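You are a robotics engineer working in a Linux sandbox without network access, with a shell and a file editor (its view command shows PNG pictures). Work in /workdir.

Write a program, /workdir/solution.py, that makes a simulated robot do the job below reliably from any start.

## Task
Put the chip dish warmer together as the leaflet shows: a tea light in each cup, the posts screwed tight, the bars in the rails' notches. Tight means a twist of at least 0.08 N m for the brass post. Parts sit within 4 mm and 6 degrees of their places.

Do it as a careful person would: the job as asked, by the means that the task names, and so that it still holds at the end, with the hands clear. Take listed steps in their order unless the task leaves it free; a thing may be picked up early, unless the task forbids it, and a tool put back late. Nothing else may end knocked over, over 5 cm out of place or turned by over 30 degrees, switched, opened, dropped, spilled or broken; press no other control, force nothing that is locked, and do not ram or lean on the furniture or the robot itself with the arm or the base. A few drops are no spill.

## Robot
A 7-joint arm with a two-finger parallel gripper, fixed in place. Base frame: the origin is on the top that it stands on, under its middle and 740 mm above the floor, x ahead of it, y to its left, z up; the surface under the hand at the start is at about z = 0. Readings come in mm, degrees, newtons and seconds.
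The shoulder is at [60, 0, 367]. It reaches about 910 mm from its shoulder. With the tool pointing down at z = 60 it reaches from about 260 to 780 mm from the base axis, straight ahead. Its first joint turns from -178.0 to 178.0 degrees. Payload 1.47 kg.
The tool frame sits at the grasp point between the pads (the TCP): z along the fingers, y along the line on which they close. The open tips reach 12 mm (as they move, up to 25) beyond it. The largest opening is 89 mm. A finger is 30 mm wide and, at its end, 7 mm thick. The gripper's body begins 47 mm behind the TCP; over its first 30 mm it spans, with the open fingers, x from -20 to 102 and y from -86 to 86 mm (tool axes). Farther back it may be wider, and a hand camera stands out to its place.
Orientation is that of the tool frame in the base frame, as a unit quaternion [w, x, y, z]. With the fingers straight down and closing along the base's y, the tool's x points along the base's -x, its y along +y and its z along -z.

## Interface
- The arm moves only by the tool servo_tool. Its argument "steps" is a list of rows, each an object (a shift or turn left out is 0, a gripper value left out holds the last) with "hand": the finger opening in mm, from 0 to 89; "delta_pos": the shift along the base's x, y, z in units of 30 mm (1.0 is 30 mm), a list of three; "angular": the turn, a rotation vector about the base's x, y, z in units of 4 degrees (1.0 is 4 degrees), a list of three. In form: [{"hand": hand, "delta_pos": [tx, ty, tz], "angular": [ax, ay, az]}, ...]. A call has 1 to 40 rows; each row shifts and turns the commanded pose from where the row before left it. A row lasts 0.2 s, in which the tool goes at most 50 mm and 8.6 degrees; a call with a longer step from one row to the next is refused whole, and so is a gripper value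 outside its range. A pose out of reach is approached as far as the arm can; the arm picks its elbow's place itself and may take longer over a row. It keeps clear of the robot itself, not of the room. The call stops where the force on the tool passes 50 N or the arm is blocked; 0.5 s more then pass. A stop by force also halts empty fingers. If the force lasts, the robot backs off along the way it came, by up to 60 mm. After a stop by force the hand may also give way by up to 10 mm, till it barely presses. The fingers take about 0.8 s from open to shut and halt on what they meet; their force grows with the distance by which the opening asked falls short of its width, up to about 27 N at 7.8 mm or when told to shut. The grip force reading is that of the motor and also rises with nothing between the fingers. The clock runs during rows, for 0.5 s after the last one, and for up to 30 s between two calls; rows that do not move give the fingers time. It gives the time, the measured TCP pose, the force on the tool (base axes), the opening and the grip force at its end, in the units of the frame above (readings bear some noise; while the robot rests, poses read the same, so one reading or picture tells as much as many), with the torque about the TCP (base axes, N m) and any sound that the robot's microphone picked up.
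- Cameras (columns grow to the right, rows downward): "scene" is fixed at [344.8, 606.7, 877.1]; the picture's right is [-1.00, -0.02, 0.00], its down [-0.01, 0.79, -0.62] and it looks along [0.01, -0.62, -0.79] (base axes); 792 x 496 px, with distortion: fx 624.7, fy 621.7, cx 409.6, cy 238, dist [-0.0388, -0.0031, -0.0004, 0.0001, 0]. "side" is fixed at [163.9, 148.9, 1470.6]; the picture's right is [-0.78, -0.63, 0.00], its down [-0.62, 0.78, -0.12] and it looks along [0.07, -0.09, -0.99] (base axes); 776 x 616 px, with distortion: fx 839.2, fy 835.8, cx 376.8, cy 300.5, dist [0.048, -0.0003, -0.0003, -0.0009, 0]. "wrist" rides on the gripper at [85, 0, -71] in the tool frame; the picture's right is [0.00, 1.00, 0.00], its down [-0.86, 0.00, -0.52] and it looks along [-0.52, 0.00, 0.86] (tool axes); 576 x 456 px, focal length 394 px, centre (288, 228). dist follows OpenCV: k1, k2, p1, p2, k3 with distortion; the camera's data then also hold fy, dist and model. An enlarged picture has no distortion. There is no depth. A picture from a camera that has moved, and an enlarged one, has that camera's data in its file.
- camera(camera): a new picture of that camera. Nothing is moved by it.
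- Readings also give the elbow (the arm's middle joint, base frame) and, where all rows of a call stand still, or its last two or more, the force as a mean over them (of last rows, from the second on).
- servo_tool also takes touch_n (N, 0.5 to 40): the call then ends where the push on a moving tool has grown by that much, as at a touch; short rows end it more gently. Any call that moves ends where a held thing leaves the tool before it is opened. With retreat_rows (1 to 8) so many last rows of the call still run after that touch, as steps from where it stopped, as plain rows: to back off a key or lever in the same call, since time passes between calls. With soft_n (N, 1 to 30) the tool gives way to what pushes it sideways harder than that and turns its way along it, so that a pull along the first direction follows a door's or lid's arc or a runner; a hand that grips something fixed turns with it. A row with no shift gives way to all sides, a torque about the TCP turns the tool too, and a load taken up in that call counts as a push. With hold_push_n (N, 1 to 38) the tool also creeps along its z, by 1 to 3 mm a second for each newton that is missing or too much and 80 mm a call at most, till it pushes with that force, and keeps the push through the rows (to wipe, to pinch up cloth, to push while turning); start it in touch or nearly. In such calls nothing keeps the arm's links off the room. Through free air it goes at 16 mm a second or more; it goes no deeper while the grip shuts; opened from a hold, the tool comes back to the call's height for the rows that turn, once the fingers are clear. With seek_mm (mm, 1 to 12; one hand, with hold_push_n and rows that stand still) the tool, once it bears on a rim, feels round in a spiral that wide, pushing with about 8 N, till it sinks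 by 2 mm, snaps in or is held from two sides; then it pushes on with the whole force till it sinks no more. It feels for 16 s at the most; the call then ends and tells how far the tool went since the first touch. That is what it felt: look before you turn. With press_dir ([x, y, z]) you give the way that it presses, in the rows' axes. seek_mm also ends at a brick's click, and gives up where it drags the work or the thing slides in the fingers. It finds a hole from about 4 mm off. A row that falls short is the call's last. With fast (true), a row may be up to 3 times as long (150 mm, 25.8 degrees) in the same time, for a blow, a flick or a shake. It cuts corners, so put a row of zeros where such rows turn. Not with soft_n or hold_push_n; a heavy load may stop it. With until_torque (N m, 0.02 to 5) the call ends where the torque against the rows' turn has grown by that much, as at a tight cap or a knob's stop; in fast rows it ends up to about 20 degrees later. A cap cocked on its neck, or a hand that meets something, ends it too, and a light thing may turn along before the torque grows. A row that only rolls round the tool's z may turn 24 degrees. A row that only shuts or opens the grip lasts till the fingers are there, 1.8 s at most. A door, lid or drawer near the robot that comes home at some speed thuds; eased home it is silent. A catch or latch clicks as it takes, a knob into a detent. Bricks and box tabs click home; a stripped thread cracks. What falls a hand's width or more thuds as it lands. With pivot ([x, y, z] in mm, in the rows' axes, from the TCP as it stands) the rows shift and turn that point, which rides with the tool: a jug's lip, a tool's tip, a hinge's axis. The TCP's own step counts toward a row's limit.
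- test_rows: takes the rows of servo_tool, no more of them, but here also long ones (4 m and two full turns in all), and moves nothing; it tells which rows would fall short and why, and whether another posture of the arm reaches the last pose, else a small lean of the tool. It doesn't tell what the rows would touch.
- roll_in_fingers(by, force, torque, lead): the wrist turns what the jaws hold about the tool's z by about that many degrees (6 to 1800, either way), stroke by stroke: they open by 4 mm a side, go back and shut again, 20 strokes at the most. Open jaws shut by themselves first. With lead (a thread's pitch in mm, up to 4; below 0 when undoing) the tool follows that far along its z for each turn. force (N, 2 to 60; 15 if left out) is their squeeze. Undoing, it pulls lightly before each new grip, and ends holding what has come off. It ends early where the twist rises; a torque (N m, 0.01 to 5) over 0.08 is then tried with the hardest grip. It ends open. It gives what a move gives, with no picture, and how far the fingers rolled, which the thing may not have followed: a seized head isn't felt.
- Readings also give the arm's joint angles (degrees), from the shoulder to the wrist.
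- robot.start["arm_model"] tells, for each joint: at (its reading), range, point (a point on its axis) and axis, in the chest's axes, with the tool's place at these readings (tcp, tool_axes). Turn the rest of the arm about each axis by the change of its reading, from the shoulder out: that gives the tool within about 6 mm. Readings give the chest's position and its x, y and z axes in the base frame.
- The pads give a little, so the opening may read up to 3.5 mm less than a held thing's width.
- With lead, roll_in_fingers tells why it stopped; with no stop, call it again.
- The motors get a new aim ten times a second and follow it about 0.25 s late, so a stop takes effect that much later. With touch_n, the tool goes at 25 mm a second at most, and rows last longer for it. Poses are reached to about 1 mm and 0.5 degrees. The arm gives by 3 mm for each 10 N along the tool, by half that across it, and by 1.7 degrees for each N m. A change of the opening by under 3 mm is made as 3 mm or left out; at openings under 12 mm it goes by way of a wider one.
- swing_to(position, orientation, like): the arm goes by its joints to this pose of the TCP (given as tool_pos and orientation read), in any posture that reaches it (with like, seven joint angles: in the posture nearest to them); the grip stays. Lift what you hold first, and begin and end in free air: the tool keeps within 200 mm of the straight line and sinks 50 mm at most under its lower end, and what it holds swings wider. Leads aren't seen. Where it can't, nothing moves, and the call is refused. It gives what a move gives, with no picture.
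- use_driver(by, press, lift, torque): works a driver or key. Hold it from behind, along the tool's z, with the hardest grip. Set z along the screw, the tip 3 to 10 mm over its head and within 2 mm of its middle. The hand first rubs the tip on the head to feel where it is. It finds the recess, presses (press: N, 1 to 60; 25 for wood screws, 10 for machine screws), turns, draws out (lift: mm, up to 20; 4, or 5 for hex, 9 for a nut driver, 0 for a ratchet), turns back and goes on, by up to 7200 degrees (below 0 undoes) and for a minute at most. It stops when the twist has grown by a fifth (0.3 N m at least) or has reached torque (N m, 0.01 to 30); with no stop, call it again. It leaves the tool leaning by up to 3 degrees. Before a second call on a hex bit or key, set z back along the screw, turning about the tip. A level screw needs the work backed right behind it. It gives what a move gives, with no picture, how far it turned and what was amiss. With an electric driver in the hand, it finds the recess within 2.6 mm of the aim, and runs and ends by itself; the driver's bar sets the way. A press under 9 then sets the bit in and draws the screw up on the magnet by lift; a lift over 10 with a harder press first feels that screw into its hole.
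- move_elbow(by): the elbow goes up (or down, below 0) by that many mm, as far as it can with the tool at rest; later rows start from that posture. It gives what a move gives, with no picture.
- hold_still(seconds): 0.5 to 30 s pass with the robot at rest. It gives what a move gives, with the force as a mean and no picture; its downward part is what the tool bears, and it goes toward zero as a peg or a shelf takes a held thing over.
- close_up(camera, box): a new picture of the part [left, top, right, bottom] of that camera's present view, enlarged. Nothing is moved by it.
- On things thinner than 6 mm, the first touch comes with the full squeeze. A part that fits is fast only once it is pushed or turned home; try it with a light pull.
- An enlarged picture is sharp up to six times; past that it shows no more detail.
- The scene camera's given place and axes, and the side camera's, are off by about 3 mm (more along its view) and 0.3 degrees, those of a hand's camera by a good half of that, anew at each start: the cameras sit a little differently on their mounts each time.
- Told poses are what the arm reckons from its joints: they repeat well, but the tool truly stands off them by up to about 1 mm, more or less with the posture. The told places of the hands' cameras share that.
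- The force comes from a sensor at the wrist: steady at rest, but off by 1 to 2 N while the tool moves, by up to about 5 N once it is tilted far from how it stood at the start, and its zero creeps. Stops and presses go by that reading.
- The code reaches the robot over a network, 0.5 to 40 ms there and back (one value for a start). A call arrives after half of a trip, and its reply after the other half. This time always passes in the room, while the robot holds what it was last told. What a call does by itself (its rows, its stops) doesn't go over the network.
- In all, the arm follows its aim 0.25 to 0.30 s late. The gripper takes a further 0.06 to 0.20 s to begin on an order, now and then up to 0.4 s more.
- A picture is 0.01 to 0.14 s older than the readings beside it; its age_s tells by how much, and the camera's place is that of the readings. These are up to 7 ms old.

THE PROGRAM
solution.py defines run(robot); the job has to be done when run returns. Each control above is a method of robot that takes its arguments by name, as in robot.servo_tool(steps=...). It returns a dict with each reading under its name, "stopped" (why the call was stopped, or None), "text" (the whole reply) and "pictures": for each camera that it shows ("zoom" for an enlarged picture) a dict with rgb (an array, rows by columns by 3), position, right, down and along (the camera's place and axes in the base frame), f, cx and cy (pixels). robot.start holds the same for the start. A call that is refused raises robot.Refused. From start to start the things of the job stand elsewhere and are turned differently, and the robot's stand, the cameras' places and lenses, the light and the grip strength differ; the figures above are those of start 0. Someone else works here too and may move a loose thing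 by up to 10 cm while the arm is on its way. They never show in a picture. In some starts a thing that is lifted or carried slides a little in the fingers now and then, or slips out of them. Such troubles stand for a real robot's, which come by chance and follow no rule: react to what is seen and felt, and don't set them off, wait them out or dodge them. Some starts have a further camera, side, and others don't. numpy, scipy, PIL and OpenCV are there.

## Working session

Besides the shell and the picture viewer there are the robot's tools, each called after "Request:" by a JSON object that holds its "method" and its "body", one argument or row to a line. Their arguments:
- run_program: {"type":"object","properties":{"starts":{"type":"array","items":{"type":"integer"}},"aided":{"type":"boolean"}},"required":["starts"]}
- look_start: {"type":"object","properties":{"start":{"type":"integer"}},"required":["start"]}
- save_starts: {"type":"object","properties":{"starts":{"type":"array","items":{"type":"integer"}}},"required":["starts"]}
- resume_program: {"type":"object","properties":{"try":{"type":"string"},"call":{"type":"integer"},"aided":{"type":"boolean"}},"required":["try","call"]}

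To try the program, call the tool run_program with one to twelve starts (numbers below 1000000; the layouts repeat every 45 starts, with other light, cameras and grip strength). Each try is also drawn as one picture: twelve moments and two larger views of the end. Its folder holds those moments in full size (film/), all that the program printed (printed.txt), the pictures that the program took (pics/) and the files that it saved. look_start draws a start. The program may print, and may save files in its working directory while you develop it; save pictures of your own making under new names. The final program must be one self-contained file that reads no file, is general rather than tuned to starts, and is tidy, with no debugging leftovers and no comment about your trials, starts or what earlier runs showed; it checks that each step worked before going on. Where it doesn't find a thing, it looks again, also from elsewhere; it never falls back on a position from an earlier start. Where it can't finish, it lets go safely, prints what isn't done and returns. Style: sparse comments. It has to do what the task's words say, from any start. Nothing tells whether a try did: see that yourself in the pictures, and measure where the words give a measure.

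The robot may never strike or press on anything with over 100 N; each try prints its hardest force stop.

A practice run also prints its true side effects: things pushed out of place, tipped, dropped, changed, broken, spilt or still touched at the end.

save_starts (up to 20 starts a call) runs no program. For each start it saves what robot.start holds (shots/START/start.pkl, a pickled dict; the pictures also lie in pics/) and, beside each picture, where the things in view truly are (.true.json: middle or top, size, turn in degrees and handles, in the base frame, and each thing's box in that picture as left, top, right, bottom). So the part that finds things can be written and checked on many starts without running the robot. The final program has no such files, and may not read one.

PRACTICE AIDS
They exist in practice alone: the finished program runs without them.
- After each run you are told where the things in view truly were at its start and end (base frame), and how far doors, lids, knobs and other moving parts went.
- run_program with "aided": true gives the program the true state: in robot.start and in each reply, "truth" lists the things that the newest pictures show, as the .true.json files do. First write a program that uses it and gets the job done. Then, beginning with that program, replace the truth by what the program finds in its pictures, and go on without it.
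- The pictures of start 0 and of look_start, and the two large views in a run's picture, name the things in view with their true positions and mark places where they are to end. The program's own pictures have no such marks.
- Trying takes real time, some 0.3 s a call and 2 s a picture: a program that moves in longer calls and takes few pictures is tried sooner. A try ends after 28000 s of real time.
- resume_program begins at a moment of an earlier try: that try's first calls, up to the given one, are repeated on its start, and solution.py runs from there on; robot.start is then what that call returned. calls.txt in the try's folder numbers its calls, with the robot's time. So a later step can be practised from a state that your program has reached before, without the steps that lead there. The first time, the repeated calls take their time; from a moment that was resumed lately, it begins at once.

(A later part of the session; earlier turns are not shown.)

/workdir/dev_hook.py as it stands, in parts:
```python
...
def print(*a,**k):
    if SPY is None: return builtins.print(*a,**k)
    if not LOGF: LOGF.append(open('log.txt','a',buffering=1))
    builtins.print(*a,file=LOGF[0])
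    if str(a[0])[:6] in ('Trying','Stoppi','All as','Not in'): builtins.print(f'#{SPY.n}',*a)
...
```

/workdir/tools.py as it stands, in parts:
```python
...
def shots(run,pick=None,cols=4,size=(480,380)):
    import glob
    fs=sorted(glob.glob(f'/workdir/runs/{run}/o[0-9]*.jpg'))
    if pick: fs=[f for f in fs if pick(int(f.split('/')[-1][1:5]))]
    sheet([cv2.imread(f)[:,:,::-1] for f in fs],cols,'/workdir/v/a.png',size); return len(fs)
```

Request:
{"method": "run_program", "body": {
  "starts": [47,48,58,63,74,77,79,82,83,88,98,23],
  "aided": true
}}

```text
start 47: the program ran to its end; ended at 742 s after 354 calls; force stops 0; side effects: none; picture: runs/046_start47/film.png
truly, at the start (base frame, mm): candle cup middle [603.0, 66.0, 17.0], turned 48.0 degrees; tea light middle [542.0, 185.0, 20.0], turned -124.0 degrees; candle cup middle [562.0, 5.0, 17.0], turned -109.0 degrees; tea light middle [443.0, 117.0, 20.0], turned 61.0 degrees; candle cup middle [402.0, -137.0, 17.0], turned 179.0 degrees; tea light middle [410.0, 28.0, 20.0], turned -135.0 degrees; notched rail middle [168.0, -380.0, 18.0], turned -135.0 degrees; notched rail middle [122.0, -334.0, 18.0], turned -135.0 degrees; grid bar middle [99.0, -191.0, 18.0], turned -135.0 degrees; grid bar middle [59.0, -231.0, 18.0], turned -135.0 degrees; grid bar middle [20.0, -270.0, 18.0], turned -135.0 degrees; grid bar middle [-20.0, -310.0, 18.0], turned -135.0 degrees; brass post middle [535.0, 300.0, 11.0], turned 70.0 degrees; brass post middle [361.0, 237.0, 11.0], turned 175.0 degrees; brass post middle [353.0, 170.0, 21.0], turned 85.0 degrees; brass post middle [265.0, 159.0, 11.0], turned -149.0 degrees
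truly, at the end (base frame, mm): candle cup middle [297.0, -113.0, 31.0], turned 61.0 degrees; tea light middle [296.0, -113.0, 38.0], turned 179.0 degrees; candle cup middle [272.0, -167.0, 31.0], turned -136.0 degrees; tea light middle [271.0, -167.0, 38.0], turned 1.0 degrees; candle cup middle [326.0, -58.0, 31.0], turned -144.0 degrees; tea light middle [326.0, -58.0, 38.0], turned -156.0 degrees; notched rail middle [248.0, -89.0, 82.0], turned -116.0 degrees; notched rail middle [349.0, -138.0, 82.0], turned -116.0 degrees; grid bar middle [332.0, -47.0, 90.0], turned -116.0 degrees; grid bar middle [265.0, -181.0, 90.0], turned -115.0 degrees; grid bar middle [289.0, -138.0, 90.0], turned -116.0 degrees; grid bar middle [309.0, -92.0, 90.0], turned -116.0 degrees; brass post middle [396.0, -40.0, 57.0], turned 37.0 degrees; brass post middle [295.0, 9.0, 57.0], turned 140.0 degrees; brass post middle [301.0, -234.0, 57.0], turned -35.0 degrees; brass post middle [201.0, -185.0, 57.0], turned 140.0 degrees
#353 All assembled.

start 48: the program ran to its end; ended at 742 s after 374 calls; force stops 0; side effects: none; picture: runs/046_start48/film.png
truly, at the start (base frame, mm): candle cup middle [606.0, 79.0, 17.0], turned -168.0 degrees; tea light middle [549.0, 197.0, 17.0], turned 161.0 degrees; candle cup middle [551.0, -5.0, 17.0], turned 78.0 degrees; tea light middle [497.0, 98.0, 20.0], turned -90.0 degrees; candle cup middle [474.0, -85.0, 17.0], turned 71.0 degrees; tea light middle [420.0, 86.0, 20.0], turned 130.0 degrees; notched rail middle [168.0, -380.0, 18.0], turned -135.0 degrees; notched rail middle [122.0, -334.0, 18.0], turned -135.0 degrees; grid bar middle [99.0, -191.0, 18.0], turned -135.0 degrees; grid bar middle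 [59.0, -231.0, 18.0], turned -135.0 degrees; grid bar middle [20.0, -270.0, 18.0], turned -135.0 degrees; grid bar middle [-20.0, -310.0, 18.0], turned -135.0 degrees; brass post middle [389.0, 258.0, 11.0], turned 133.0 degrees; brass post middle [304.0, 83.0, 21.0], turned -51.0 degrees; brass post middle [444.0, 154.0, 21.0], turned -177.0 degrees; brass post middle [364.0, 192.0, 21.0], turned -84.0 degrees
truly, at the end (base frame, mm): candle cup middle [323.0, -56.0, 31.0], turned -159.0 degrees; tea light middle [323.0, -56.0, 38.0], turned 171.0 degrees; candle cup middle [272.0, -164.0, 31.0], turned 40.0 degrees; tea light middle [297.0, -110.0, 38.0], turned -94.0 degrees; candle cup middle [298.0, -110.0, 31.0], turned -1.0 degrees; tea light middle [271.0, -164.0, 38.0], turned 79.0 degrees; notched rail middle [247.0, -85.0, 82.0], turned -115.0 degrees; notched rail middle [349.0, -133.0, 82.0], turned -115.0 degrees; grid bar middle [265.0, -176.0, 90.0], turned -115.0 degrees; grid bar middle [330.0, -40.0, 90.0], turned 65.0 degrees; grid bar middle [288.0, -132.0, 90.0], turned -115.0 degrees; grid bar middle [309.0, -86.0, 90.0], turned -115.0 degrees; brass post middle [302.0, -232.0, 57.0], turned 31.0 degrees; brass post middle [394.0, -36.0, 57.0], turned 142.0 degrees; brass post middle [293.0, 12.0, 57.0], turned 38.0 degrees; brass post middle [201.0, -184.0, 57.0], turned -63.0 degrees
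#339 Trying again: stopped in row 7: the held thing left the tool; the commanded pose is now the measured one.
#374 All assembled.

start 58: the program ran to its end; ended at 794 s after 403 calls; force stops 0; side effects: none; picture: runs/046_start58/film.png
truly, at the start (base frame, mm): candle cup middle [602.0, 115.0, 17.0], turned 63.0 degrees; tea light middle [539.0, 188.0, 20.0], turned -125.0 degrees; candle cup middle [520.0, 47.0, 17.0], turned -107.0 degrees; tea light middle [465.0, 133.0, 20.0], turned 162.0 degrees; candle cup middle [419.0, -116.0, 17.0], turned 59.0 degrees; tea light middle [410.0, 28.0, 20.0], turned -135.0 degrees; notched rail middle [168.0, -380.0, 18.0], turned -135.0 degrees; notched rail middle [122.0, -334.0, 18.0], turned -135.0 degrees; grid bar middle [99.0, -191.0, 18.0], turned -135.0 degrees; grid bar middle [59.0, -231.0, 18.0], turned -135.0 degrees; grid bar middle [20.0, -270.0, 18.0], turned -135.0 degrees; grid bar middle [-20.0, -310.0, 18.0], turned -135.0 degrees; brass post middle [492.0, 287.0, 11.0], turned 23.0 degrees; brass post middle [344.0, 87.0, 21.0], turned -172.0 degrees; brass post middle [356.0, 144.0, 21.0], turned -60.0 degrees; brass post middle [409.0, 117.0, 21.0], turned -169.0 degrees
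truly, at the end (base frame, mm): candle cup middle [297.0, -112.0, 31.0], turned 73.0 degrees; tea light middle [323.0, -58.0, 38.0], turned -124.0 degrees; candle cup middle [270.0, -165.0, 31.0], turned -149.0 degrees; tea light middle [269.0, -165.0, 38.0], turned 105.0 degrees; candle cup middle [324.0, -58.0, 31.0], turned 101.0 degrees; tea light middle [297.0, -113.0, 38.0], turned -179.0 degrees; notched rail middle [247.0, -85.0, 82.0], turned -117.0 degrees; notched rail middle [347.0, -136.0, 82.0], turned -117.0 degrees; grid bar middle [331.0, -44.0, 90.0], turned -117.0 degrees; grid bar middle [264.0, -178.0, 90.0], turned -117.0 degrees; grid bar middle [285.0, -133.0, 90.0], turned -116.0 degrees; grid bar middle [308.0, -89.0, 90.0], turned -117.0 degrees; brass post middle [396.0, -40.0, 57.0], turned -22.0 degrees; brass post middle [299.0, -233.0, 57.0], turned 109.0 degrees; brass post middle [199.0, -183.0, 57.0], turned -78.0 degrees; brass post middle [296.0, 10.0, 57.0], turned 159.0 degrees
#230 Trying again: stopped in row 11: the held thing left the tool; the commanded pose is now the measured one.
#256 Trying again: stopped in row 2: the held thing left the tool; the commanded pose is now the measured one.
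#305 Trying again: the rail is not where it was.
#313 Trying again: stopped in row 10: the force on the tool changed by as much as was asked; the commanded pose now lies on the row's line, as far along as the tool got.
#321 Trying again: stopped in row 10: the force on the tool changed by as much as was asked; the commanded pose now lies on the row's line, as far along as the tool got.
#403 All assembled.

start 63: the program ran to its end; ended at 724 s after 357 calls; force stops 1, the hardest at 50 N; side effects: none; picture: runs/046_start63/film.png
truly, at the start (base frame, mm): candle cup middle [556.0, 97.0, 17.0], turned -136.0 degrees; tea light middle [538.0, 205.0, 18.0], turned 97.0 degrees; candle cup middle [497.0, 138.0, 17.0], turned 140.0 degrees; tea light middle [619.0, 128.0, 17.0], turned -47.0 degrees; candle cup middle [455.0, -54.0, 17.0], turned 49.0 degrees; tea light middle [365.0, 59.0, 20.0], turned -39.0 degrees; notched rail middle [231.0, -312.0, 18.0], turned 38.0 degrees; notched rail middle [122.0, -334.0, 18.0], turned -135.0 degrees; grid bar middle [99.0, -191.0, 18.0], turned -135.0 degrees; grid bar middle [59.0, -231.0, 18.0], turned -135.0 degrees; grid bar middle [20.0, -270.0, 18.0], turned -135.0 degrees; grid bar middle [-48.0, -344.0, 18.0], turned -131.0 degrees; brass post middle [514.0, 267.0, 11.0], turned -60.0 degrees; brass post middle [391.0, 208.0, 21.0], turned -152.0 degrees; brass post middle [395.0, 106.0, 21.0], turned -94.0 degrees; brass post middle [328.0, 146.0, 21.0], turned 12.0 degrees
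truly, at the end (base frame, mm): candle cup middle [298.0, -112.0, 31.0], turned -124.0 degrees; tea light middle [298.0, -113.0, 38.0], turned 50.0 degrees; candle cup middle [274.0, -167.0, 31.0], turned 79.0 degrees; tea light middle [325.0, -56.0, 38.0], turned -10.0 degrees; candle cup middle [325.0, -57.0, 31.0], turned 79.0 degrees; tea light middle [273.0, -166.0, 38.0], turned -88.0 degrees; notched rail middle [186.0, -354.0, 18.0], turned 45.0 degrees; notched rail middle [151.0, -344.0, 18.0], turned -134.0 degrees; grid bar middle [99.0, -191.0, 18.0], turned -135.0 degrees; grid bar middle [60.0, -231.0, 18.0], turned -135.0 degrees; grid bar middle [20.0, -270.0, 18.0], turned -135.0 degrees; grid bar middle [-48.0, -344.0, 18.0], turned -131.0 degrees; brass post middle [303.0, -233.0, 57.0], turned 167.0 degrees; brass post middle [396.0, -38.0, 57.0], turned -39.0 degrees; brass post middle [202.0, -185.0, 57.0], turned -134.0 degrees; brass post middle [295.0, 10.0, 57.0], turned 7.0 degrees
#211 Trying again: stopped in row 13: the held thing left the tool; the commanded pose is now the measured one.
#275 Trying again: the post is not where it was.
#327 Trying again: the rail is not where it was.
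#332 Trying again: no way to take the rail.
#336 Trying again: no way to take the rail.
#340 Trying again: no way to take the rail.
#344 Trying again: no way to take the rail.
#348 Trying again: no way to take the rail.
#352 Trying again: no way to take the rail.
#356 Stopping: too many setbacks.
#357 Not installed: 2 x rail, 4 x bar

start 74: the program ran to its end; ended at 695 s after 355 calls; force stops 0; side effects: none; picture: runs/046_start74/film.png
truly, at the start (base frame, mm): candle cup middle [644.0, 42.0, 15.0], turned 36.0 degrees; tea light middle [523.0, 142.0, 20.0], turned -135.0 degrees; candle cup middle [521.0, 45.0, 17.0], turned -43.0 degrees; tea light middle [449.0, 101.0, 20.0], turned -96.0 degrees; candle cup middle [600.0, -67.0, 7.0], turned 87.0 degrees; tea light middle [359.0, 61.0, 20.0], turned -170.0 degrees; notched rail middle [83.0, -453.0, 18.0], turned -144.0 degrees; notched rail middle [122.0, -334.0, 18.0], turned -135.0 degrees; grid bar middle [99.0, -191.0, 18.0], turned -135.0 degrees; grid bar middle [59.0, -231.0, 18.0], turned -135.0 degrees; grid bar middle [20.0, -270.0, 18.0], turned -135.0 degrees; grid bar middle [-20.0, -310.0, 18.0], turned -135.0 degrees; brass post middle [408.0, 201.0, 21.0], turned -61.0 degrees; brass post middle [424.0, 170.0, 43.0], turned -135.0 degrees; brass post middle [367.0, 139.0, 21.0], turned -91.0 degrees; brass post middle [339.0, 208.0, 14.0], turned 80.0 degrees
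truly, at the end (base frame, mm): candle cup middle [324.0, -59.0, 31.0], turned -24.0 degrees; tea light middle [272.0, -166.0, 38.0], turned 175.0 degrees; candle cup middle [272.0, -167.0, 31.0], turned -90.0 degrees; tea light middle [323.0, -60.0, 38.0], turned -130.0 degrees; candle cup middle [298.0, -113.0, 31.0], turned 55.0 degrees; tea light middle [298.0, -113.0, 38.0], turned 148.0 degrees; notched rail middle [249.0, -87.0, 82.0], turned -116.0 degrees; notched rail middle [348.0, -137.0, 82.0], turned -117.0 degrees; grid bar middle [332.0, -45.0, 90.0], turned -117.0 degrees; grid bar middle [266.0, -179.0, 90.0], turned -116.0 degrees; grid bar middle [288.0, -134.0, 90.0], turned -116.0 degrees; grid bar middle [310.0, -90.0, 90.0], turned -116.0 degrees; brass post middle [296.0, 9.0, 57.0], turned 166.0 degrees; brass post middle [396.0, -40.0, 57.0], turned -172.0 degrees; brass post middle [301.0, -234.0, 57.0], turned -22.0 degrees; brass post middle [200.0, -185.0, 57.0], turned -17.0 degrees
#355 All assembled.

start 77: the program ran to its end; ended at 765 s after 383 calls; force stops 0; side effects: none; picture: runs/046_start77/film.png
truly, at the start (base frame, mm): candle cup middle [577.0, -24.0, 16.0], turned 17.0 degrees; tea light middle [365.0, -10.0, 20.0], turned -170.0 degrees; candle cup middle [632.0, 33.0, 16.0], turned 20.0 degrees; tea light middle [383.0, 62.0, 20.0], turned 146.0 degrees; candle cup middle [408.0, -141.0, 17.0], turned -79.0 degrees; tea light middle [518.0, 21.0, 20.0], turned -108.0 degrees; notched rail middle [132.0, -415.0, 18.0], turned -135.0 degrees; notched rail middle [87.0, -370.0, 18.0], turned -135.0 degrees; grid bar middle [64.0, -226.0, 18.0], turned -135.0 degrees; grid bar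 middle [24.0, -266.0, 18.0], turned -135.0 degrees; grid bar middle [-15.0, -305.0, 18.0], turned -135.0 degrees; grid bar middle [-55.0, -345.0, 18.0], turned -135.0 degrees; brass post middle [398.0, 269.0, 11.0], turned 58.0 degrees; brass post middle [270.0, 83.0, 21.0], turned -37.0 degrees; brass post middle [320.0, 124.0, 21.0], turned -64.0 degrees; brass post middle [293.0, 23.0, 21.0], turned -122.0 degrees
truly, at the end (base frame, mm): candle cup middle [251.0, -161.0, 31.0], turned -42.0 degrees; tea light middle [252.0, -161.0, 38.0], turned 131.0 degrees; candle cup middle [289.0, -114.0, 31.0], turned -75.0 degrees; tea light middle [289.0, -114.0, 38.0], turned 96.0 degrees; candle cup middle [215.0, -206.0, 31.0], turned -118.0 degrees; tea light middle [214.0, -206.0, 38.0], turned -165.0 degrees; notched rail middle [209.0, -126.0, 82.0], turned -129.0 degrees; notched rail middle [294.0, -196.0, 82.0], turned -129.0 degrees; grid bar middle [299.0, -103.0, 90.0], turned -130.0 degrees; grid bar middle [234.0, -178.0, 90.0], turned -130.0 degrees; grid bar middle [269.0, -144.0, 90.0], turned -130.0 degrees; grid bar middle [205.0, -218.0, 90.0], turned -130.0 degrees; brass post middle [364.0, -112.0, 57.0], turned -4.0 degrees; brass post middle [140.0, -208.0, 57.0], turned 89.0 degrees; brass post middle [227.0, -279.0, 57.0], turned 75.0 degrees; brass post middle [277.0, -41.0, 57.0], turned 138.0 degrees
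#212 Trying again: stopped in row 4: the held thing left the tool; the commanded pose is now the measured one.
#382 All assembled.

start 79: the program ran to its end; ended at 724 s after 353 calls; force stops 0; side effects: none; picture: runs/046_start79/film.png
truly, at the start (base frame, mm): candle cup middle [594.0, 153.0, 14.0], turned 133.0 degrees; tea light middle [536.0, 194.0, 20.0], turned -31.0 degrees; candle cup middle [591.0, -10.0, 16.0], turned 48.0 degrees; tea light middle [400.0, 71.0, 20.0], turned 98.0 degrees; candle cup middle [453.0, -102.0, 17.0], turned 174.0 degrees; tea light middle [559.0, 50.0, 20.0], turned -143.0 degrees; notched rail middle [168.0, -380.0, 18.0], turned -135.0 degrees; notched rail middle [122.0, -334.0, 18.0], turned -135.0 degrees; grid bar middle [99.0, -191.0, 18.0], turned -135.0 degrees; grid bar middle [59.0, -231.0, 18.0], turned -135.0 degrees; grid bar middle [20.0, -270.0, 18.0], turned -135.0 degrees; grid bar middle [-44.0, -325.0, 18.0], turned 36.0 degrees; brass post middle [387.0, 297.0, 11.0], turned -63.0 degrees; brass post middle [394.0, 177.0, 21.0], turned -119.0 degrees; brass post middle [312.0, 174.0, 11.0], turned 76.0 degrees; brass post middle [331.0, 111.0, 21.0], turned 161.0 degrees
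truly, at the end (base frame, mm): candle cup middle [298.0, -110.0, 31.0], turned 30.0 degrees; tea light middle [298.0, -109.0, 38.0], turned -92.0 degrees; candle cup middle [323.0, -56.0, 31.0], turned 22.0 degrees; tea light middle [323.0, -56.0, 38.0], turned 66.0 degrees; candle cup middle [272.0, -164.0, 31.0], turned 148.0 degrees; tea light middle [271.0, -164.0, 38.0], turned 171.0 degrees; notched rail middle [246.0, -86.0, 82.0], turned -116.0 degrees; notched rail middle [348.0, -135.0, 82.0], turned -115.0 degrees; grid bar middle [328.0, -43.0, 90.0], turned -115.0 degrees; grid bar middle [264.0, -178.0, 90.0], turned -115.0 degrees; grid bar middle [286.0, -133.0, 90.0], turned -116.0 degrees; grid bar middle [306.0, -88.0, 90.0], turned 64.0 degrees; brass post middle [294.0, 11.0, 57.0], turned -82.0 degrees; brass post middle [395.0, -37.0, 57.0], turned -31.0 degrees; brass post middle [200.0, -183.0, 57.0], turned -78.0 degrees; brass post middle [301.0, -232.0, 57.0], turned 83.0 degrees
#353 All assembled.

start 82: the program ran to its end; ended at 920 s after 467 calls; force stops 0; side effects: none; picture: runs/046_start82/film.png
truly, at the start (base frame, mm): candle cup middle [578.0, 4.0, 17.0], turned -129.0 degrees; tea light middle [464.0, 156.0, 20.0], turned -35.0 degrees; candle cup middle [478.0, 3.0, 17.0], turned 21.0 degrees; tea light middle [431.0, 50.0, 20.0], turned -135.0 degrees; candle cup middle [393.0, -127.0, 17.0], turned -66.0 degrees; tea light middle [371.0, 10.0, 20.0], turned -104.0 degrees; notched rail middle [132.0, -415.0, 18.0], turned -135.0 degrees; notched rail middle [87.0, -370.0, 18.0], turned -135.0 degrees; grid bar middle [64.0, -226.0, 18.0], turned -135.0 degrees; grid bar middle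 [24.0, -266.0, 18.0], turned -135.0 degrees; grid bar middle [-15.0, -305.0, 18.0], turned -135.0 degrees; grid bar middle [-55.0, -345.0, 18.0], turned -135.0 degrees; brass post middle [394.0, 186.0, 21.0], turned 95.0 degrees; brass post middle [324.0, 173.0, 18.0], turned 168.0 degrees; brass post middle [290.0, 19.0, 21.0], turned -166.0 degrees; brass post middle [285.0, 148.0, 14.0], turned -141.0 degrees
truly, at the end (base frame, mm): candle cup middle [220.0, -200.0, 31.0], turned 172.0 degrees; tea light middle [294.0, -108.0, 38.0], turned -42.0 degrees; candle cup middle [295.0, -108.0, 31.0], turned 24.0 degrees; tea light middle [255.0, -153.0, 38.0], turned 168.0 degrees; candle cup middle [256.0, -154.0, 31.0], turned -58.0 degrees; tea light middle [220.0, -200.0, 38.0], turned -151.0 degrees; notched rail middle [214.0, -120.0, 82.0], turned -129.0 degrees; notched rail middle [300.0, -190.0, 82.0], turned -129.0 degrees; grid bar middle [304.0, -96.0, 90.0], turned -129.0 degrees; grid bar middle [240.0, -174.0, 90.0], turned -129.0 degrees; grid bar middle [271.0, -135.0, 90.0], turned -129.0 degrees; grid bar middle [209.0, -214.0, 90.0], turned -129.0 degrees; brass post middle [282.0, -35.0, 57.0], turned -25.0 degrees; brass post middle [233.0, -274.0, 57.0], turned -35.0 degrees; brass post middle [369.0, -106.0, 57.0], turned 140.0 degrees; brass post middle [146.0, -203.0, 57.0], turned -89.0 degrees
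#410 Trying again: the bar won't go in.
#442 Trying again: stopped in row 4: the held thing left the tool; the commanded pose is now the measured one.
#466 All assembled.

start 83: the program ran to its end; ended at 823 s after 388 calls; force stops 0; side effects: none; picture: runs/046_start83/film.png
truly, at the start (base frame, mm): candle cup middle [552.0, 64.0, 17.0], turned 109.0 degrees; tea light middle [486.0, 163.0, 20.0], turned 22.0 degrees; candle cup middle [555.0, -48.0, 15.0], turned -91.0 degrees; tea light middle [431.0, 50.0, 20.0], turned -135.0 degrees; candle cup middle [305.0, -248.0, 17.0], turned 66.0 degrees; tea light middle [487.0, -3.0, 20.0], turned -32.0 degrees; notched rail middle [132.0, -415.0, 18.0], turned -135.0 degrees; notched rail middle [87.0, -370.0, 18.0], turned -135.0 degrees; grid bar middle [64.0, -226.0, 18.0], turned -135.0 degrees; grid bar middle [24.0, -266.0, 18.0], turned -135.0 degrees; grid bar middle [-15.0, -305.0, 18.0], turned -135.0 degrees; grid bar middle [-55.0, -345.0, 18.0], turned -135.0 degrees; brass post middle [372.0, 189.0, 21.0], turned 9.0 degrees; brass post middle [344.0, 137.0, 21.0], turned -151.0 degrees; brass post middle [304.0, 122.0, 21.0], turned -103.0 degrees; brass post middle [281.0, 168.0, 11.0], turned -31.0 degrees
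truly, at the end (base frame, mm): candle cup middle [258.0, -156.0, 31.0], turned 108.0 degrees; tea light middle [257.0, -156.0, 38.0], turned -7.0 degrees; candle cup middle [296.0, -110.0, 31.0], turned -131.0 degrees; tea light middle [295.0, -110.0, 38.0], turned -147.0 degrees; candle cup middle [221.0, -202.0, 31.0], turned 102.0 degrees; tea light middle [221.0, -202.0, 38.0], turned -79.0 degrees; notched rail middle [216.0, -120.0, 82.0], turned -129.0 degrees; notched rail middle [303.0, -191.0, 82.0], turned -129.0 degrees; grid bar middle [307.0, -98.0, 90.0], turned -129.0 degrees; grid bar middle [244.0, -175.0, 90.0], turned -129.0 degrees; grid bar middle [275.0, -136.0, 90.0], turned -129.0 degrees; grid bar middle [213.0, -213.0, 90.0], turned -129.0 degrees; brass post middle [370.0, -107.0, 57.0], turned 145.0 degrees; brass post middle [234.0, -275.0, 57.0], turned -77.0 degrees; brass post middle [284.0, -37.0, 57.0], turned 142.0 degrees; brass post middle [147.0, -204.0, 57.0], turned 66.0 degrees
#387 All assembled.

start 88: the program ran to its end; ended at 822 s after 396 calls; force stops 0; side effects: none; picture: runs/046_start88/film.png
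truly, at the start (base frame, mm): candle cup middle [636.0, 114.0, 14.0], turned 84.0 degrees; tea light middle [556.0, -1.0, 20.0], turned 139.0 degrees; candle cup middle [462.0, 105.0, 17.0], turned -174.0 degrees; tea light middle [569.0, 183.0, 15.0], turned 150.0 degrees; candle cup middle [469.0, -85.0, 17.0], turned -173.0 degrees; tea light middle [379.0, 51.0, 20.0], turned 38.0 degrees; notched rail middle [168.0, -380.0, 18.0], turned -135.0 degrees; notched rail middle [122.0, -334.0, 18.0], turned -135.0 degrees; grid bar middle [99.0, -191.0, 18.0], turned -135.0 degrees; grid bar middle [59.0, -231.0, 18.0], turned -135.0 degrees; grid bar middle [20.0, -270.0, 18.0], turned -135.0 degrees; grid bar middle [-20.0, -310.0, 18.0], turned -135.0 degrees; brass post middle [409.0, 288.0, 11.0], turned 92.0 degrees; brass post middle [316.0, 135.0, 21.0], turned 145.0 degrees; brass post middle [330.0, 185.0, 17.0], turned -175.0 degrees; brass post middle [275.0, 155.0, 11.0], turned -47.0 degrees
truly, at the end (base frame, mm): candle cup middle [323.0, -57.0, 31.0], turned 101.0 degrees; tea light middle [271.0, -166.0, 38.0], turned 94.0 degrees; candle cup middle [271.0, -166.0, 31.0], turned 131.0 degrees; tea light middle [323.0, -57.0, 38.0], turned 154.0 degrees; candle cup middle [297.0, -113.0, 31.0], turned -149.0 degrees; tea light middle [297.0, -112.0, 38.0], turned -4.0 degrees; notched rail middle [347.0, -135.0, 82.0], turned -116.0 degrees; notched rail middle [247.0, -88.0, 82.0], turned -116.0 degrees; grid bar middle [328.0, -44.0, 90.0], turned -115.0 degrees; grid bar middle [264.0, -179.0, 90.0], turned -116.0 degrees; grid bar middle [283.0, -133.0, 90.0], turned -115.0 degrees; grid bar middle [308.0, -89.0, 90.0], turned -116.0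 degrees; brass post middle [394.0, -39.0, 57.0], turned 10.0 degrees; brass post middle [300.0, -233.0, 57.0], turned -5.0 degrees; brass post middle [199.0, -184.0, 57.0], turned -22.0 degrees; brass post middle [294.0, 10.0, 57.0], turned -145.0 degrees
#151 Trying again: stopped in row 12: the held thing left the tool; the commanded pose is now the measured one.
#206 Trying again: the post is not where it was.
#314 Trying again: stopped in row 4: the held thing left the tool; the commanded pose is now the measured one.
#396 All assembled.

start 98: the program ran to its end; ended at 837 s after 426 calls; force stops 0; side effects: none; picture: runs/046_start98/film.png
truly, at the start (base frame, mm): candle cup middle [367.0, 587.0, 17.0], turned -36.0 degrees; tea light middle [207.0, 470.0, 20.0], turned -142.0 degrees; candle cup middle [388.0, 490.0, 17.0], turned 38.0 degrees; tea light middle [270.0, 490.0, 20.0], turned -90.0 degrees; candle cup middle [395.0, 408.0, 17.0], turned 162.0 degrees; tea light middle [231.0, 391.0, 20.0], turned -46.0 degrees; notched rail middle [399.0, -122.0, 18.0], turned 86.0 degrees; notched rail middle [323.0, -50.0, 18.0], turned -90.0 degrees; grid bar middle [205.0, 35.0, 18.0], turned -90.0 degrees; grid bar middle [202.0, -200.0, 9.0], turned 95.0 degrees; grid bar middle [205.0, -77.0, 18.0], turned -90.0 degrees; grid bar middle [205.0, -133.0, 18.0], turned -90.0 degrees; brass post middle [38.0, 550.0, 11.0], turned -157.0 degrees; brass post middle [78.0, 441.0, 11.0], turned 126.0 degrees; brass post middle [100.0, 479.0, 15.0], turned -141.0 degrees; brass post middle [141.0, 434.0, 21.0], turned 125.0 degrees
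truly, at the end (base frame, mm): candle cup middle [271.0, 297.0, 31.0], turned -37.0 degrees; tea light middle [270.0, 296.0, 38.0], turned -156.0 degrees; candle cup middle [286.0, 238.0, 31.0], turned 54.0 degrees; tea light middle [300.0, 180.0, 38.0], turned -114.0 degrees; candle cup middle [301.0, 181.0, 31.0], turned 146.0 degrees; tea light middle [287.0, 238.0, 38.0], turned -72.0 degrees; notched rail middle [341.0, 253.0, 82.0], turned -75.0 degrees; notched rail middle [231.0, 225.0, 82.0], turned 105.0 degrees; grid bar middle [205.0, 35.0, 18.0], turned -90.0 degrees; grid bar middle [202.0, -200.0, 9.0], turned 95.0 degrees; grid bar middle [235.0, 7.0, 18.0], turned -90.0 degrees; grid bar middle [293.0, 215.0, 90.0], turned -76.0 degrees; brass post middle [259.0, 120.0, 57.0], turned 156.0 degrees; brass post middle [313.0, 358.0, 57.0], turned 169.0 degrees; brass post middle [204.0, 330.0, 57.0], turned -9.0 degrees; brass post middle [367.0, 148.0, 57.0], turned 21.0 degrees
#327 Trying again: stopped in row 4: the held thing left the tool; the commanded pose is now the measured one.
#334 Trying again: the bar is not where it was.
#344 Trying again: stopped in row 8: the held thing left the tool; the commanded pose is now the measured one.
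#368 Trying again: stopped in row 10: the force on the tool changed by as much as was asked; the commanded pose now lies on the row's line, as far along as the tool got.
#376 Trying again: stopped in row 10: the force on the tool changed by as much as was asked; the commanded pose now lies on the row's line, as far along as the tool got.
#384 Trying again: stopped in row 10: the force on the tool changed by as much as was asked; the commanded pose now lies on the row's line, as far along as the tool got.
#392 Trying again: stopped in row 10: the force on the tool changed by as much as was asked; the commanded pose now lies on the row's line, as far along as the tool got.
#400 Trying again: stopped in row 10: the force on the tool changed by as much as was asked; the commanded pose now lies on the row's line, as far along as the tool got.
#408 Trying again: stopped in row 10: the force on the tool changed by as much as was asked; the commanded pose now lies on the row's line, as far along as the tool got.
#416 Trying again: stopped in row 10: the force on the tool changed by as much as was asked; the commanded pose now lies on the row's line, as far along as the tool got.
#421 Stopping: too many setbacks.
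#422 Not installed: 3 x bar

start 23: the program ran to its end; ended at 774 s after 372 calls; force stops 0; side effects: none; picture: runs/046_start23/film.png
truly, at the start (base frame, mm): candle cup middle [311.0, 500.0, 17.0], turned 174.0 degrees; tea light middle [236.0, 525.0, 18.0], turned 100.0 degrees; candle cup middle [369.0, 398.0, 17.0], turned -102.0 degrees; tea light middle [415.0, 492.0, 20.0], turned 22.0 degrees; candle cup middle [279.0, 290.0, 17.0], turned -77.0 degrees; tea light middle [222.0, 354.0, 20.0], turned 85.0 degrees; notched rail middle [410.0, -106.0, 18.0], turned 91.0 degrees; notched rail middle [323.0, -150.0, 18.0], turned -90.0 degrees; grid bar middle [205.0, -65.0, 18.0], turned -90.0 degrees; grid bar middle [205.0, -121.0, 18.0], turned -90.0 degrees; grid bar middle [205.0, -177.0, 18.0], turned -90.0 degrees; grid bar middle [205.0, -233.0, 18.0], turned -90.0 degrees; brass post middle [180.0, 511.0, 21.0], turned -104.0 degrees; brass post middle [146.0, 365.0, 21.0], turned 68.0 degrees; brass post middle [127.0, 405.0, 21.0], turned -113.0 degrees; brass post middle [86.0, 345.0, 11.0], turned 102.0 degrees
truly, at the end (base frame, mm): candle cup middle [272.0, 187.0, 31.0], turned 168.0 degrees; tea light middle [272.0, 186.0, 38.0], turned 8.0 degrees; candle cup middle [290.0, 129.0, 31.0], turned -88.0 degrees; tea light middle [290.0, 128.0, 38.0], turned 20.0 degrees; candle cup middle [311.0, 73.0, 31.0], turned -128.0 degrees; tea light middle [310.0, 72.0, 38.0], turned 34.0 degrees; notched rail middle [237.0, 110.0, 82.0], turned -71.0 degrees; notched rail middle [344.0, 147.0, 82.0], turned 109.0 degrees; grid bar middle [314.0, 57.0, 90.0], turned -70.0 degrees; grid bar middle [266.0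, 199.0, 90.0], turned -71.0 degrees; grid bar middle [283.0, 153.0, 90.0], turned -71.0 degrees; grid bar middle [299.0, 105.0, 90.0], turned -71.0 degrees; brass post middle [379.0, 45.0, 57.0], turned 42.0 degrees; brass post middle [309.0, 249.0, 57.0], turned -168.0 degrees; brass post middle [203.0, 213.0, 57.0], turned 24.0 degrees; brass post middle [273.0, 9.0, 57.0], turned -24.0 degrees
#372 All assembled.
```

```bash
cd /workdir; grep -n "stopped\|REACH\|MISP" runs/046_start63/log.txt | cut -c1-220; grep -B12 -A12 "#327\|rail is not where" runs/046_start63/log.txt | cut -c1-200 | head -50; python3 -c "
from tools import *; print(shots('046_start63',lambda n: 318<n<337,3,(576,456)))"
```

```text
11:  #27 servo_tool stopped: stopped in row 11: the force on the tool passed its limit at 50 N (the readings are from after the stop); the  [-2.2, 1.8, 0.4]
97:  #211 servo_tool stopped: stopped in row 13: the held thing left the tool; the commanded pose is now the measured one [0.2, 0.1, -0.3]
98:Trying again: stopped in row 13: the held thing left the tool; the commanded pose is now the measured one.
  #290 load post shift [0.2 0.  0. ] [-0. -0.  0.] e[0.5 0.  0.3] tilt 0/0 w 21.3 s0.83 f0.98
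  #292 above 0.4 F [-0.1 -0.2  0.4] J [-25.  68.  53.  93. -42.  89.  30.]
-- #293 t=597 set down
  #295 SWING True [-24.  48.  64.  76. -26. 118.  26.] -> [ 92. -57. -58. 139. -46.  83.  41.] off 5.0 3s w37
  #297 refit post e[-0.1  0.6 -0.4] tilt 0/0 s0.53 f0.95 
  #302 picked post at [438. 114.  43.] lean 0 twist -1 w 21.3 Fz -1.3
  #304 load post shift [-0.1  0.2 -0. ] [-0. -0.  0.] e[-0.3 -0.4 -0.1] tilt 0/1 w 21.3 s0.45 f0.95
  #304 plate [-0.4 -0.6 -0. ] -0.11 s0.49 f0.99
  #309 above -0.1 F [ 0.4  0.4 -2.5] J [  21.  -49. -100.  167.  -89.   48.   62.]
  #323 screwed True -182:0.01 240:0.02 -241:0.01 240:0.01 -239:0.01 240:0.02 -240:0.01 240:0.01 -239:0.01 240:-0.06!J-10 6:0.14 6:0.13 6:0.43 55:0.01 [  21.  -53. -100.  167.  -90.   53.   64.] elbow 
  #325 seated post True 0.46 f0.82 [ 0.2 -0.4  0.7] [-0.5  0.1 -0.1] e[ 0.  -0.3 -0.7] tilt 0/0
-- #325 t=676 insert
Trying again: the rail is not where it was.
  #332 plate [ 0.7 -0.2  0.1] 0.21 s0.53 f0.98
  stock [('bar', 21, -270, 18), ('bar', -47, -344, 18), ('bar', 100, -191, 18), ('rai', 187, -355, 18), ('rai', 152, -344, 18), ('bar', 60, -231, 18)]
-- #332 t=687 recover
Trying again: no way to take the rail.
  #336 plate [-0.1  0.6  0.1] -0.08 s0.50 f0.98
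  stock [('bar', 21, -270, 18), ('bar', -47, -344, 18), ('bar', 100, -191, 18), ('rai', 187, -355, 18), ('rai', 152, -344, 18), ('bar', 60, -231, 18)]
-- #336 t=694 recover
Trying again: no way to take the rail.
  #340 plate [ 0.5 -0.3  0. ] 0.02 s0.52 f0.98
  stock [('bar', 21, -270, 18), ('bar', -47, -344, 18), ('bar', 100, -191, 18), ('rai', 187, -355, 18), ('rai', 152, -344, 18), ('bar', 60, -231, 18)]
-- #340 t=700 recover
Trying again: no way to take the rail.
5
```

View /workdir/v/a.png

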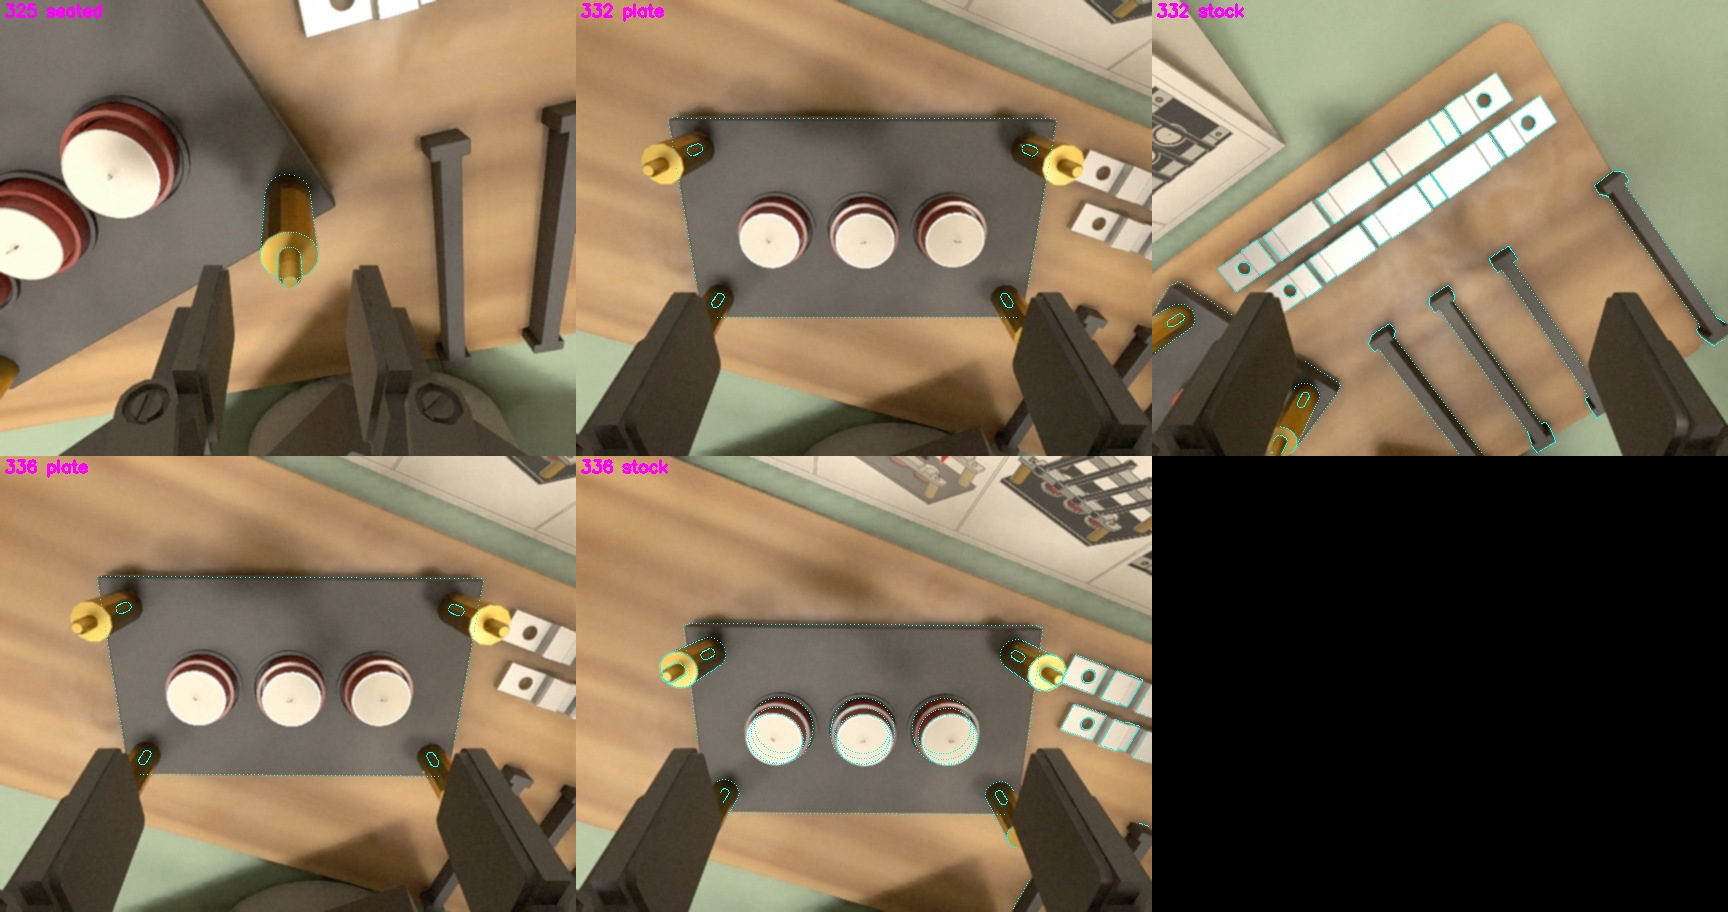

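```bash
cd /workdir && sed -n 1,22p runs/046_start63/log.txt | cut -c1-200; grep -A60 "#32[0-9] picked bar" runs/046_start98/log.txt | grep -v "plate \[" | cut -c1-200 | head -48; python3 -c "
from tools import *; print(shots('046_start98',lambda n: 322<n<377,4,(432,342)))"
```

```text
  #11 plate [-1.  -4.8 -0.2] 0.12 s0.37 f0.98
  stock 16
-- #11 t=17 survey
  #13 SWING True [-93. -38. -11. 153.  -8.  60.   7.] -> [ 16. -58. -58. 139. -46.  84.  41.] off 4.0 3s w89
  #15 refit rail e[ 0.9  0.4 -0. ] tilt 0/0 s0.52 f0.77 
  #17 picked rail at [ 232. -312.   18.] lean 0 twist -81 w 22.1 Fz -1.8
  #19 load rail shift [ 0.2 -0.  -0. ] [ 0.  -0.2 -0. ] e[ 0.6  0.7 -0.2] tilt 0/0 w 22.1 s0.45 f0.47
  #21 above 0.3 F [-1.   0.  -0.2] J [  47.  -43. -128.  140.  -75.   34.  117.]
-- #22 t=66 set down
  #24 plate [ 0.   0.6 -0. ] -0.06 s0.33 f0.99
  #27 servo_tool stopped: stopped in row 11: the force on the tool passed its limit at 50 N (the readings are from after the stop); the  [-2.2, 1.8, 0.4]
  #28 dragged ((-108.0, -56.0, 0), array([ 302.71880779, -233.68583598,   23.99962822]))
  #30 plate [  8.  -14.5  -0.2] 8.16 s0.41 f0.98
  #32 plate [ 0.  -0.1  0. ] 0.0 s0.34 f0.99
  #39 dragged ((-108.0, -56.0, 0), array([ 302.71880779, -233.68583598,   23.99962822]))
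  #41 plate [  1.1 -26.3  -0.1] 11.39 s0.41 f0.98
-- #41 t=99 slide_plate
  #43 refit cup e[-0.2  0.3 -0. ] tilt 0/0 s0.47 f0.73 
  #45 picked cup at [497. 138.  17.] lean 0 twist -3 w 46.0 Fz 0.0
  #47 load cup shift [-0.3 -0.1  0. ] [ 0.   0.1 -0. ] e[-0.4  0.7 -0.4] tilt 0/0 w 46.0 s0.53 f0.99
  #47 plate [-0.5 -0.5  0. ] -0.33 s0.44 f0.99
  #51 above 1.7 F [-0.6  0.3 -0.1] J [  67.  -30. -124.  159.  -82.   25.   68.]
  #326 picked bar at [205. -77.  18.] lean -20 twist 27 w 10.1 Fz -1.3
  #327 servo_tool stopped: stopped in row 4: the held thing left the tool; the commanded pose is now the measured one [-0.5, -0.6, 0.5]
Trying again: stopped in row 4: the held thing left the tool; the commanded pose is now the measured one.
  #332 seated bar False 0.09 f0.67 [ 1.2  0.1 -0.1] [-0.2 -0.2 -0.1] e[ 87.4 179.7  72.5] tilt 0/0
  stock [('bar', 201, -200, 9), ('bar', 205, 35, 19), ('bar', 233, -86, 18), ('bar', 204, -133, 18)]
-- #332 t=688 recover
Trying again: the bar is not where it was.
  #339 seated bar False 0.10 f0.69 [ 1.3 -0.3  0.3] [-1.1 -0.8 -0.4] e[ 87.7 179.6  73. ] tilt 0/0
  stock [('bar', 201, -200, 9), ('bar', 205, 35, 19), ('bar', 235, 7, 18), ('bar', 205, -133, 18)]
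-- #339 t=699 recover
  #341 refit bar e[-0.6 -0.4 -0.1] tilt 0/0 s0.52 f0.98 
  #343 picked bar at [ 204. -133.   18.] lean -10 twist 42 w 10.1 Fz -1.5
  #344 SOUND ['heard: thud']
  #344 servo_tool stopped: stopped in row 8: the held thing left the tool; the commanded pose is now the measured one [-0.6, -0.8, 0.6]
Trying again: stopped in row 8: the held thing left the tool; the commanded pose is now the measured one.
  #349 seated bar False 0.12 f0.68 [ 1.4 -0.3  0.3] [-1.8 -0.6 -0.5] e[ 87.4 179.5  73.2] tilt 0/0
  stock [('bar', 201, -200, 9), ('bar', 205, 35, 19), ('bar', 235, 7, 18), ('bar', 301, -95, 18)]
-- #349 t=717 recover
  #351 SWING True [ 84. -54. -35. 160. -40.  53.  30.] -> [ 54. -57. -58. 139. -46.  83.  41.] off 4.0 2s w89
  #352 RESYNC [-0.7 -1.9 -0.2] [-0.2  0.1 -0.4] [ 54. -61. -99. 163. -90.  60.  23.]
  #354 refit bar e[-0.8  0.2 -0.3] tilt 0/0 s0.57 f0.95 
  #356 picked bar at [301. -96.  18.] lean 0 twist 33 w 10.1 Fz -1.6
  #358 load bar shift [ 0.2 -0.2  0. ] [-0.  -0.  -0.1] e[-0.4  0.6 -0.8] tilt 0/0 w 10.1 s0.27 f1.00
  #363 above -0.8 F [-0.2 -0.3 -1.6] J [129. -41. -98. 154. -69.  44.  76.]
  #365 seated bar True 0.35 f0.98 [-0.7  0.7  0.2] [0.  0.7 0.1] e[-0.5  0.6  1.1] tilt 0/0
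-- #365 t=744 insert
  #367 refit bar e[-0.1 -0.7 -0.3] tilt 0/0 s0.62 f0.97 
Trying again: stopped in row 10: the force on the tool changed by as much as was asked; the commanded pose now lies on the row's line, as far along as the tool got.
  stock [('bar', 201, -200, 9), ('bar', 205, 35, 19), ('bar', 235, 7, 18)]
-- #373 t=756 recover
  #375 refit bar e[ 0.1 -0.7 -0.2] tilt 0/0 s0.53 f0.96 
Trying again: stopped in row 10: the force on the tool changed by as much as was asked; the commanded pose now lies on the row's line, as far along as the tool got.
  stock [('bar', 201, -200, 9), ('bar', 205, 34, 18), ('bar', 235, 6, 18)]
-- #381 t=769 recover
  #383 refit bar e[ 0.1 -0.6 -0.3] tilt 0/0 s0.62 f0.97 
Trying again: stopped in row 10: the force on the tool changed by as much as was asked; the commanded pose now lies on the row's line, as far along as the tool got.
  stock [('bar', 201, -200, 9), ('bar', 205, 34, 18), ('bar', 235, 7, 18)]
-- #389 t=783 recover
  #391 refit bar e[-0.  -0.2 -0.3] tilt 0/0 s0.52 f0.97 
Trying again: stopped in row 10: the force on the tool changed by as much as was asked; the commanded pose now lies on the row's line, as far along as the tool got.
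  stock [('bar', 201, -200, 9), ('bar', 205, 35, 18), ('bar', 234, 6, 18)]
-- #397 t=796 recover
  #399 refit bar e[-0.  -0.7 -0.3] tilt 0/0 s0.61 f0.95 
Trying again: stopped in row 10: the force on the tool changed by as much as was asked; the commanded pose now lies on the row's line, as far along as the tool got.
  stock [('bar', 201, -200, 9), ('bar', 205, 35, 18), ('bar', 235, 6, 18)]
-- #405 t=809 recover
  #407 refit bar e[-0.   0.2 -0.3] tilt 0/0 s0.53 f0.97 
Trying again: stopped in row 10: the force on the tool changed by as much as was asked; the commanded pose now lies on the row's line, as far along as the tool got.
18
```

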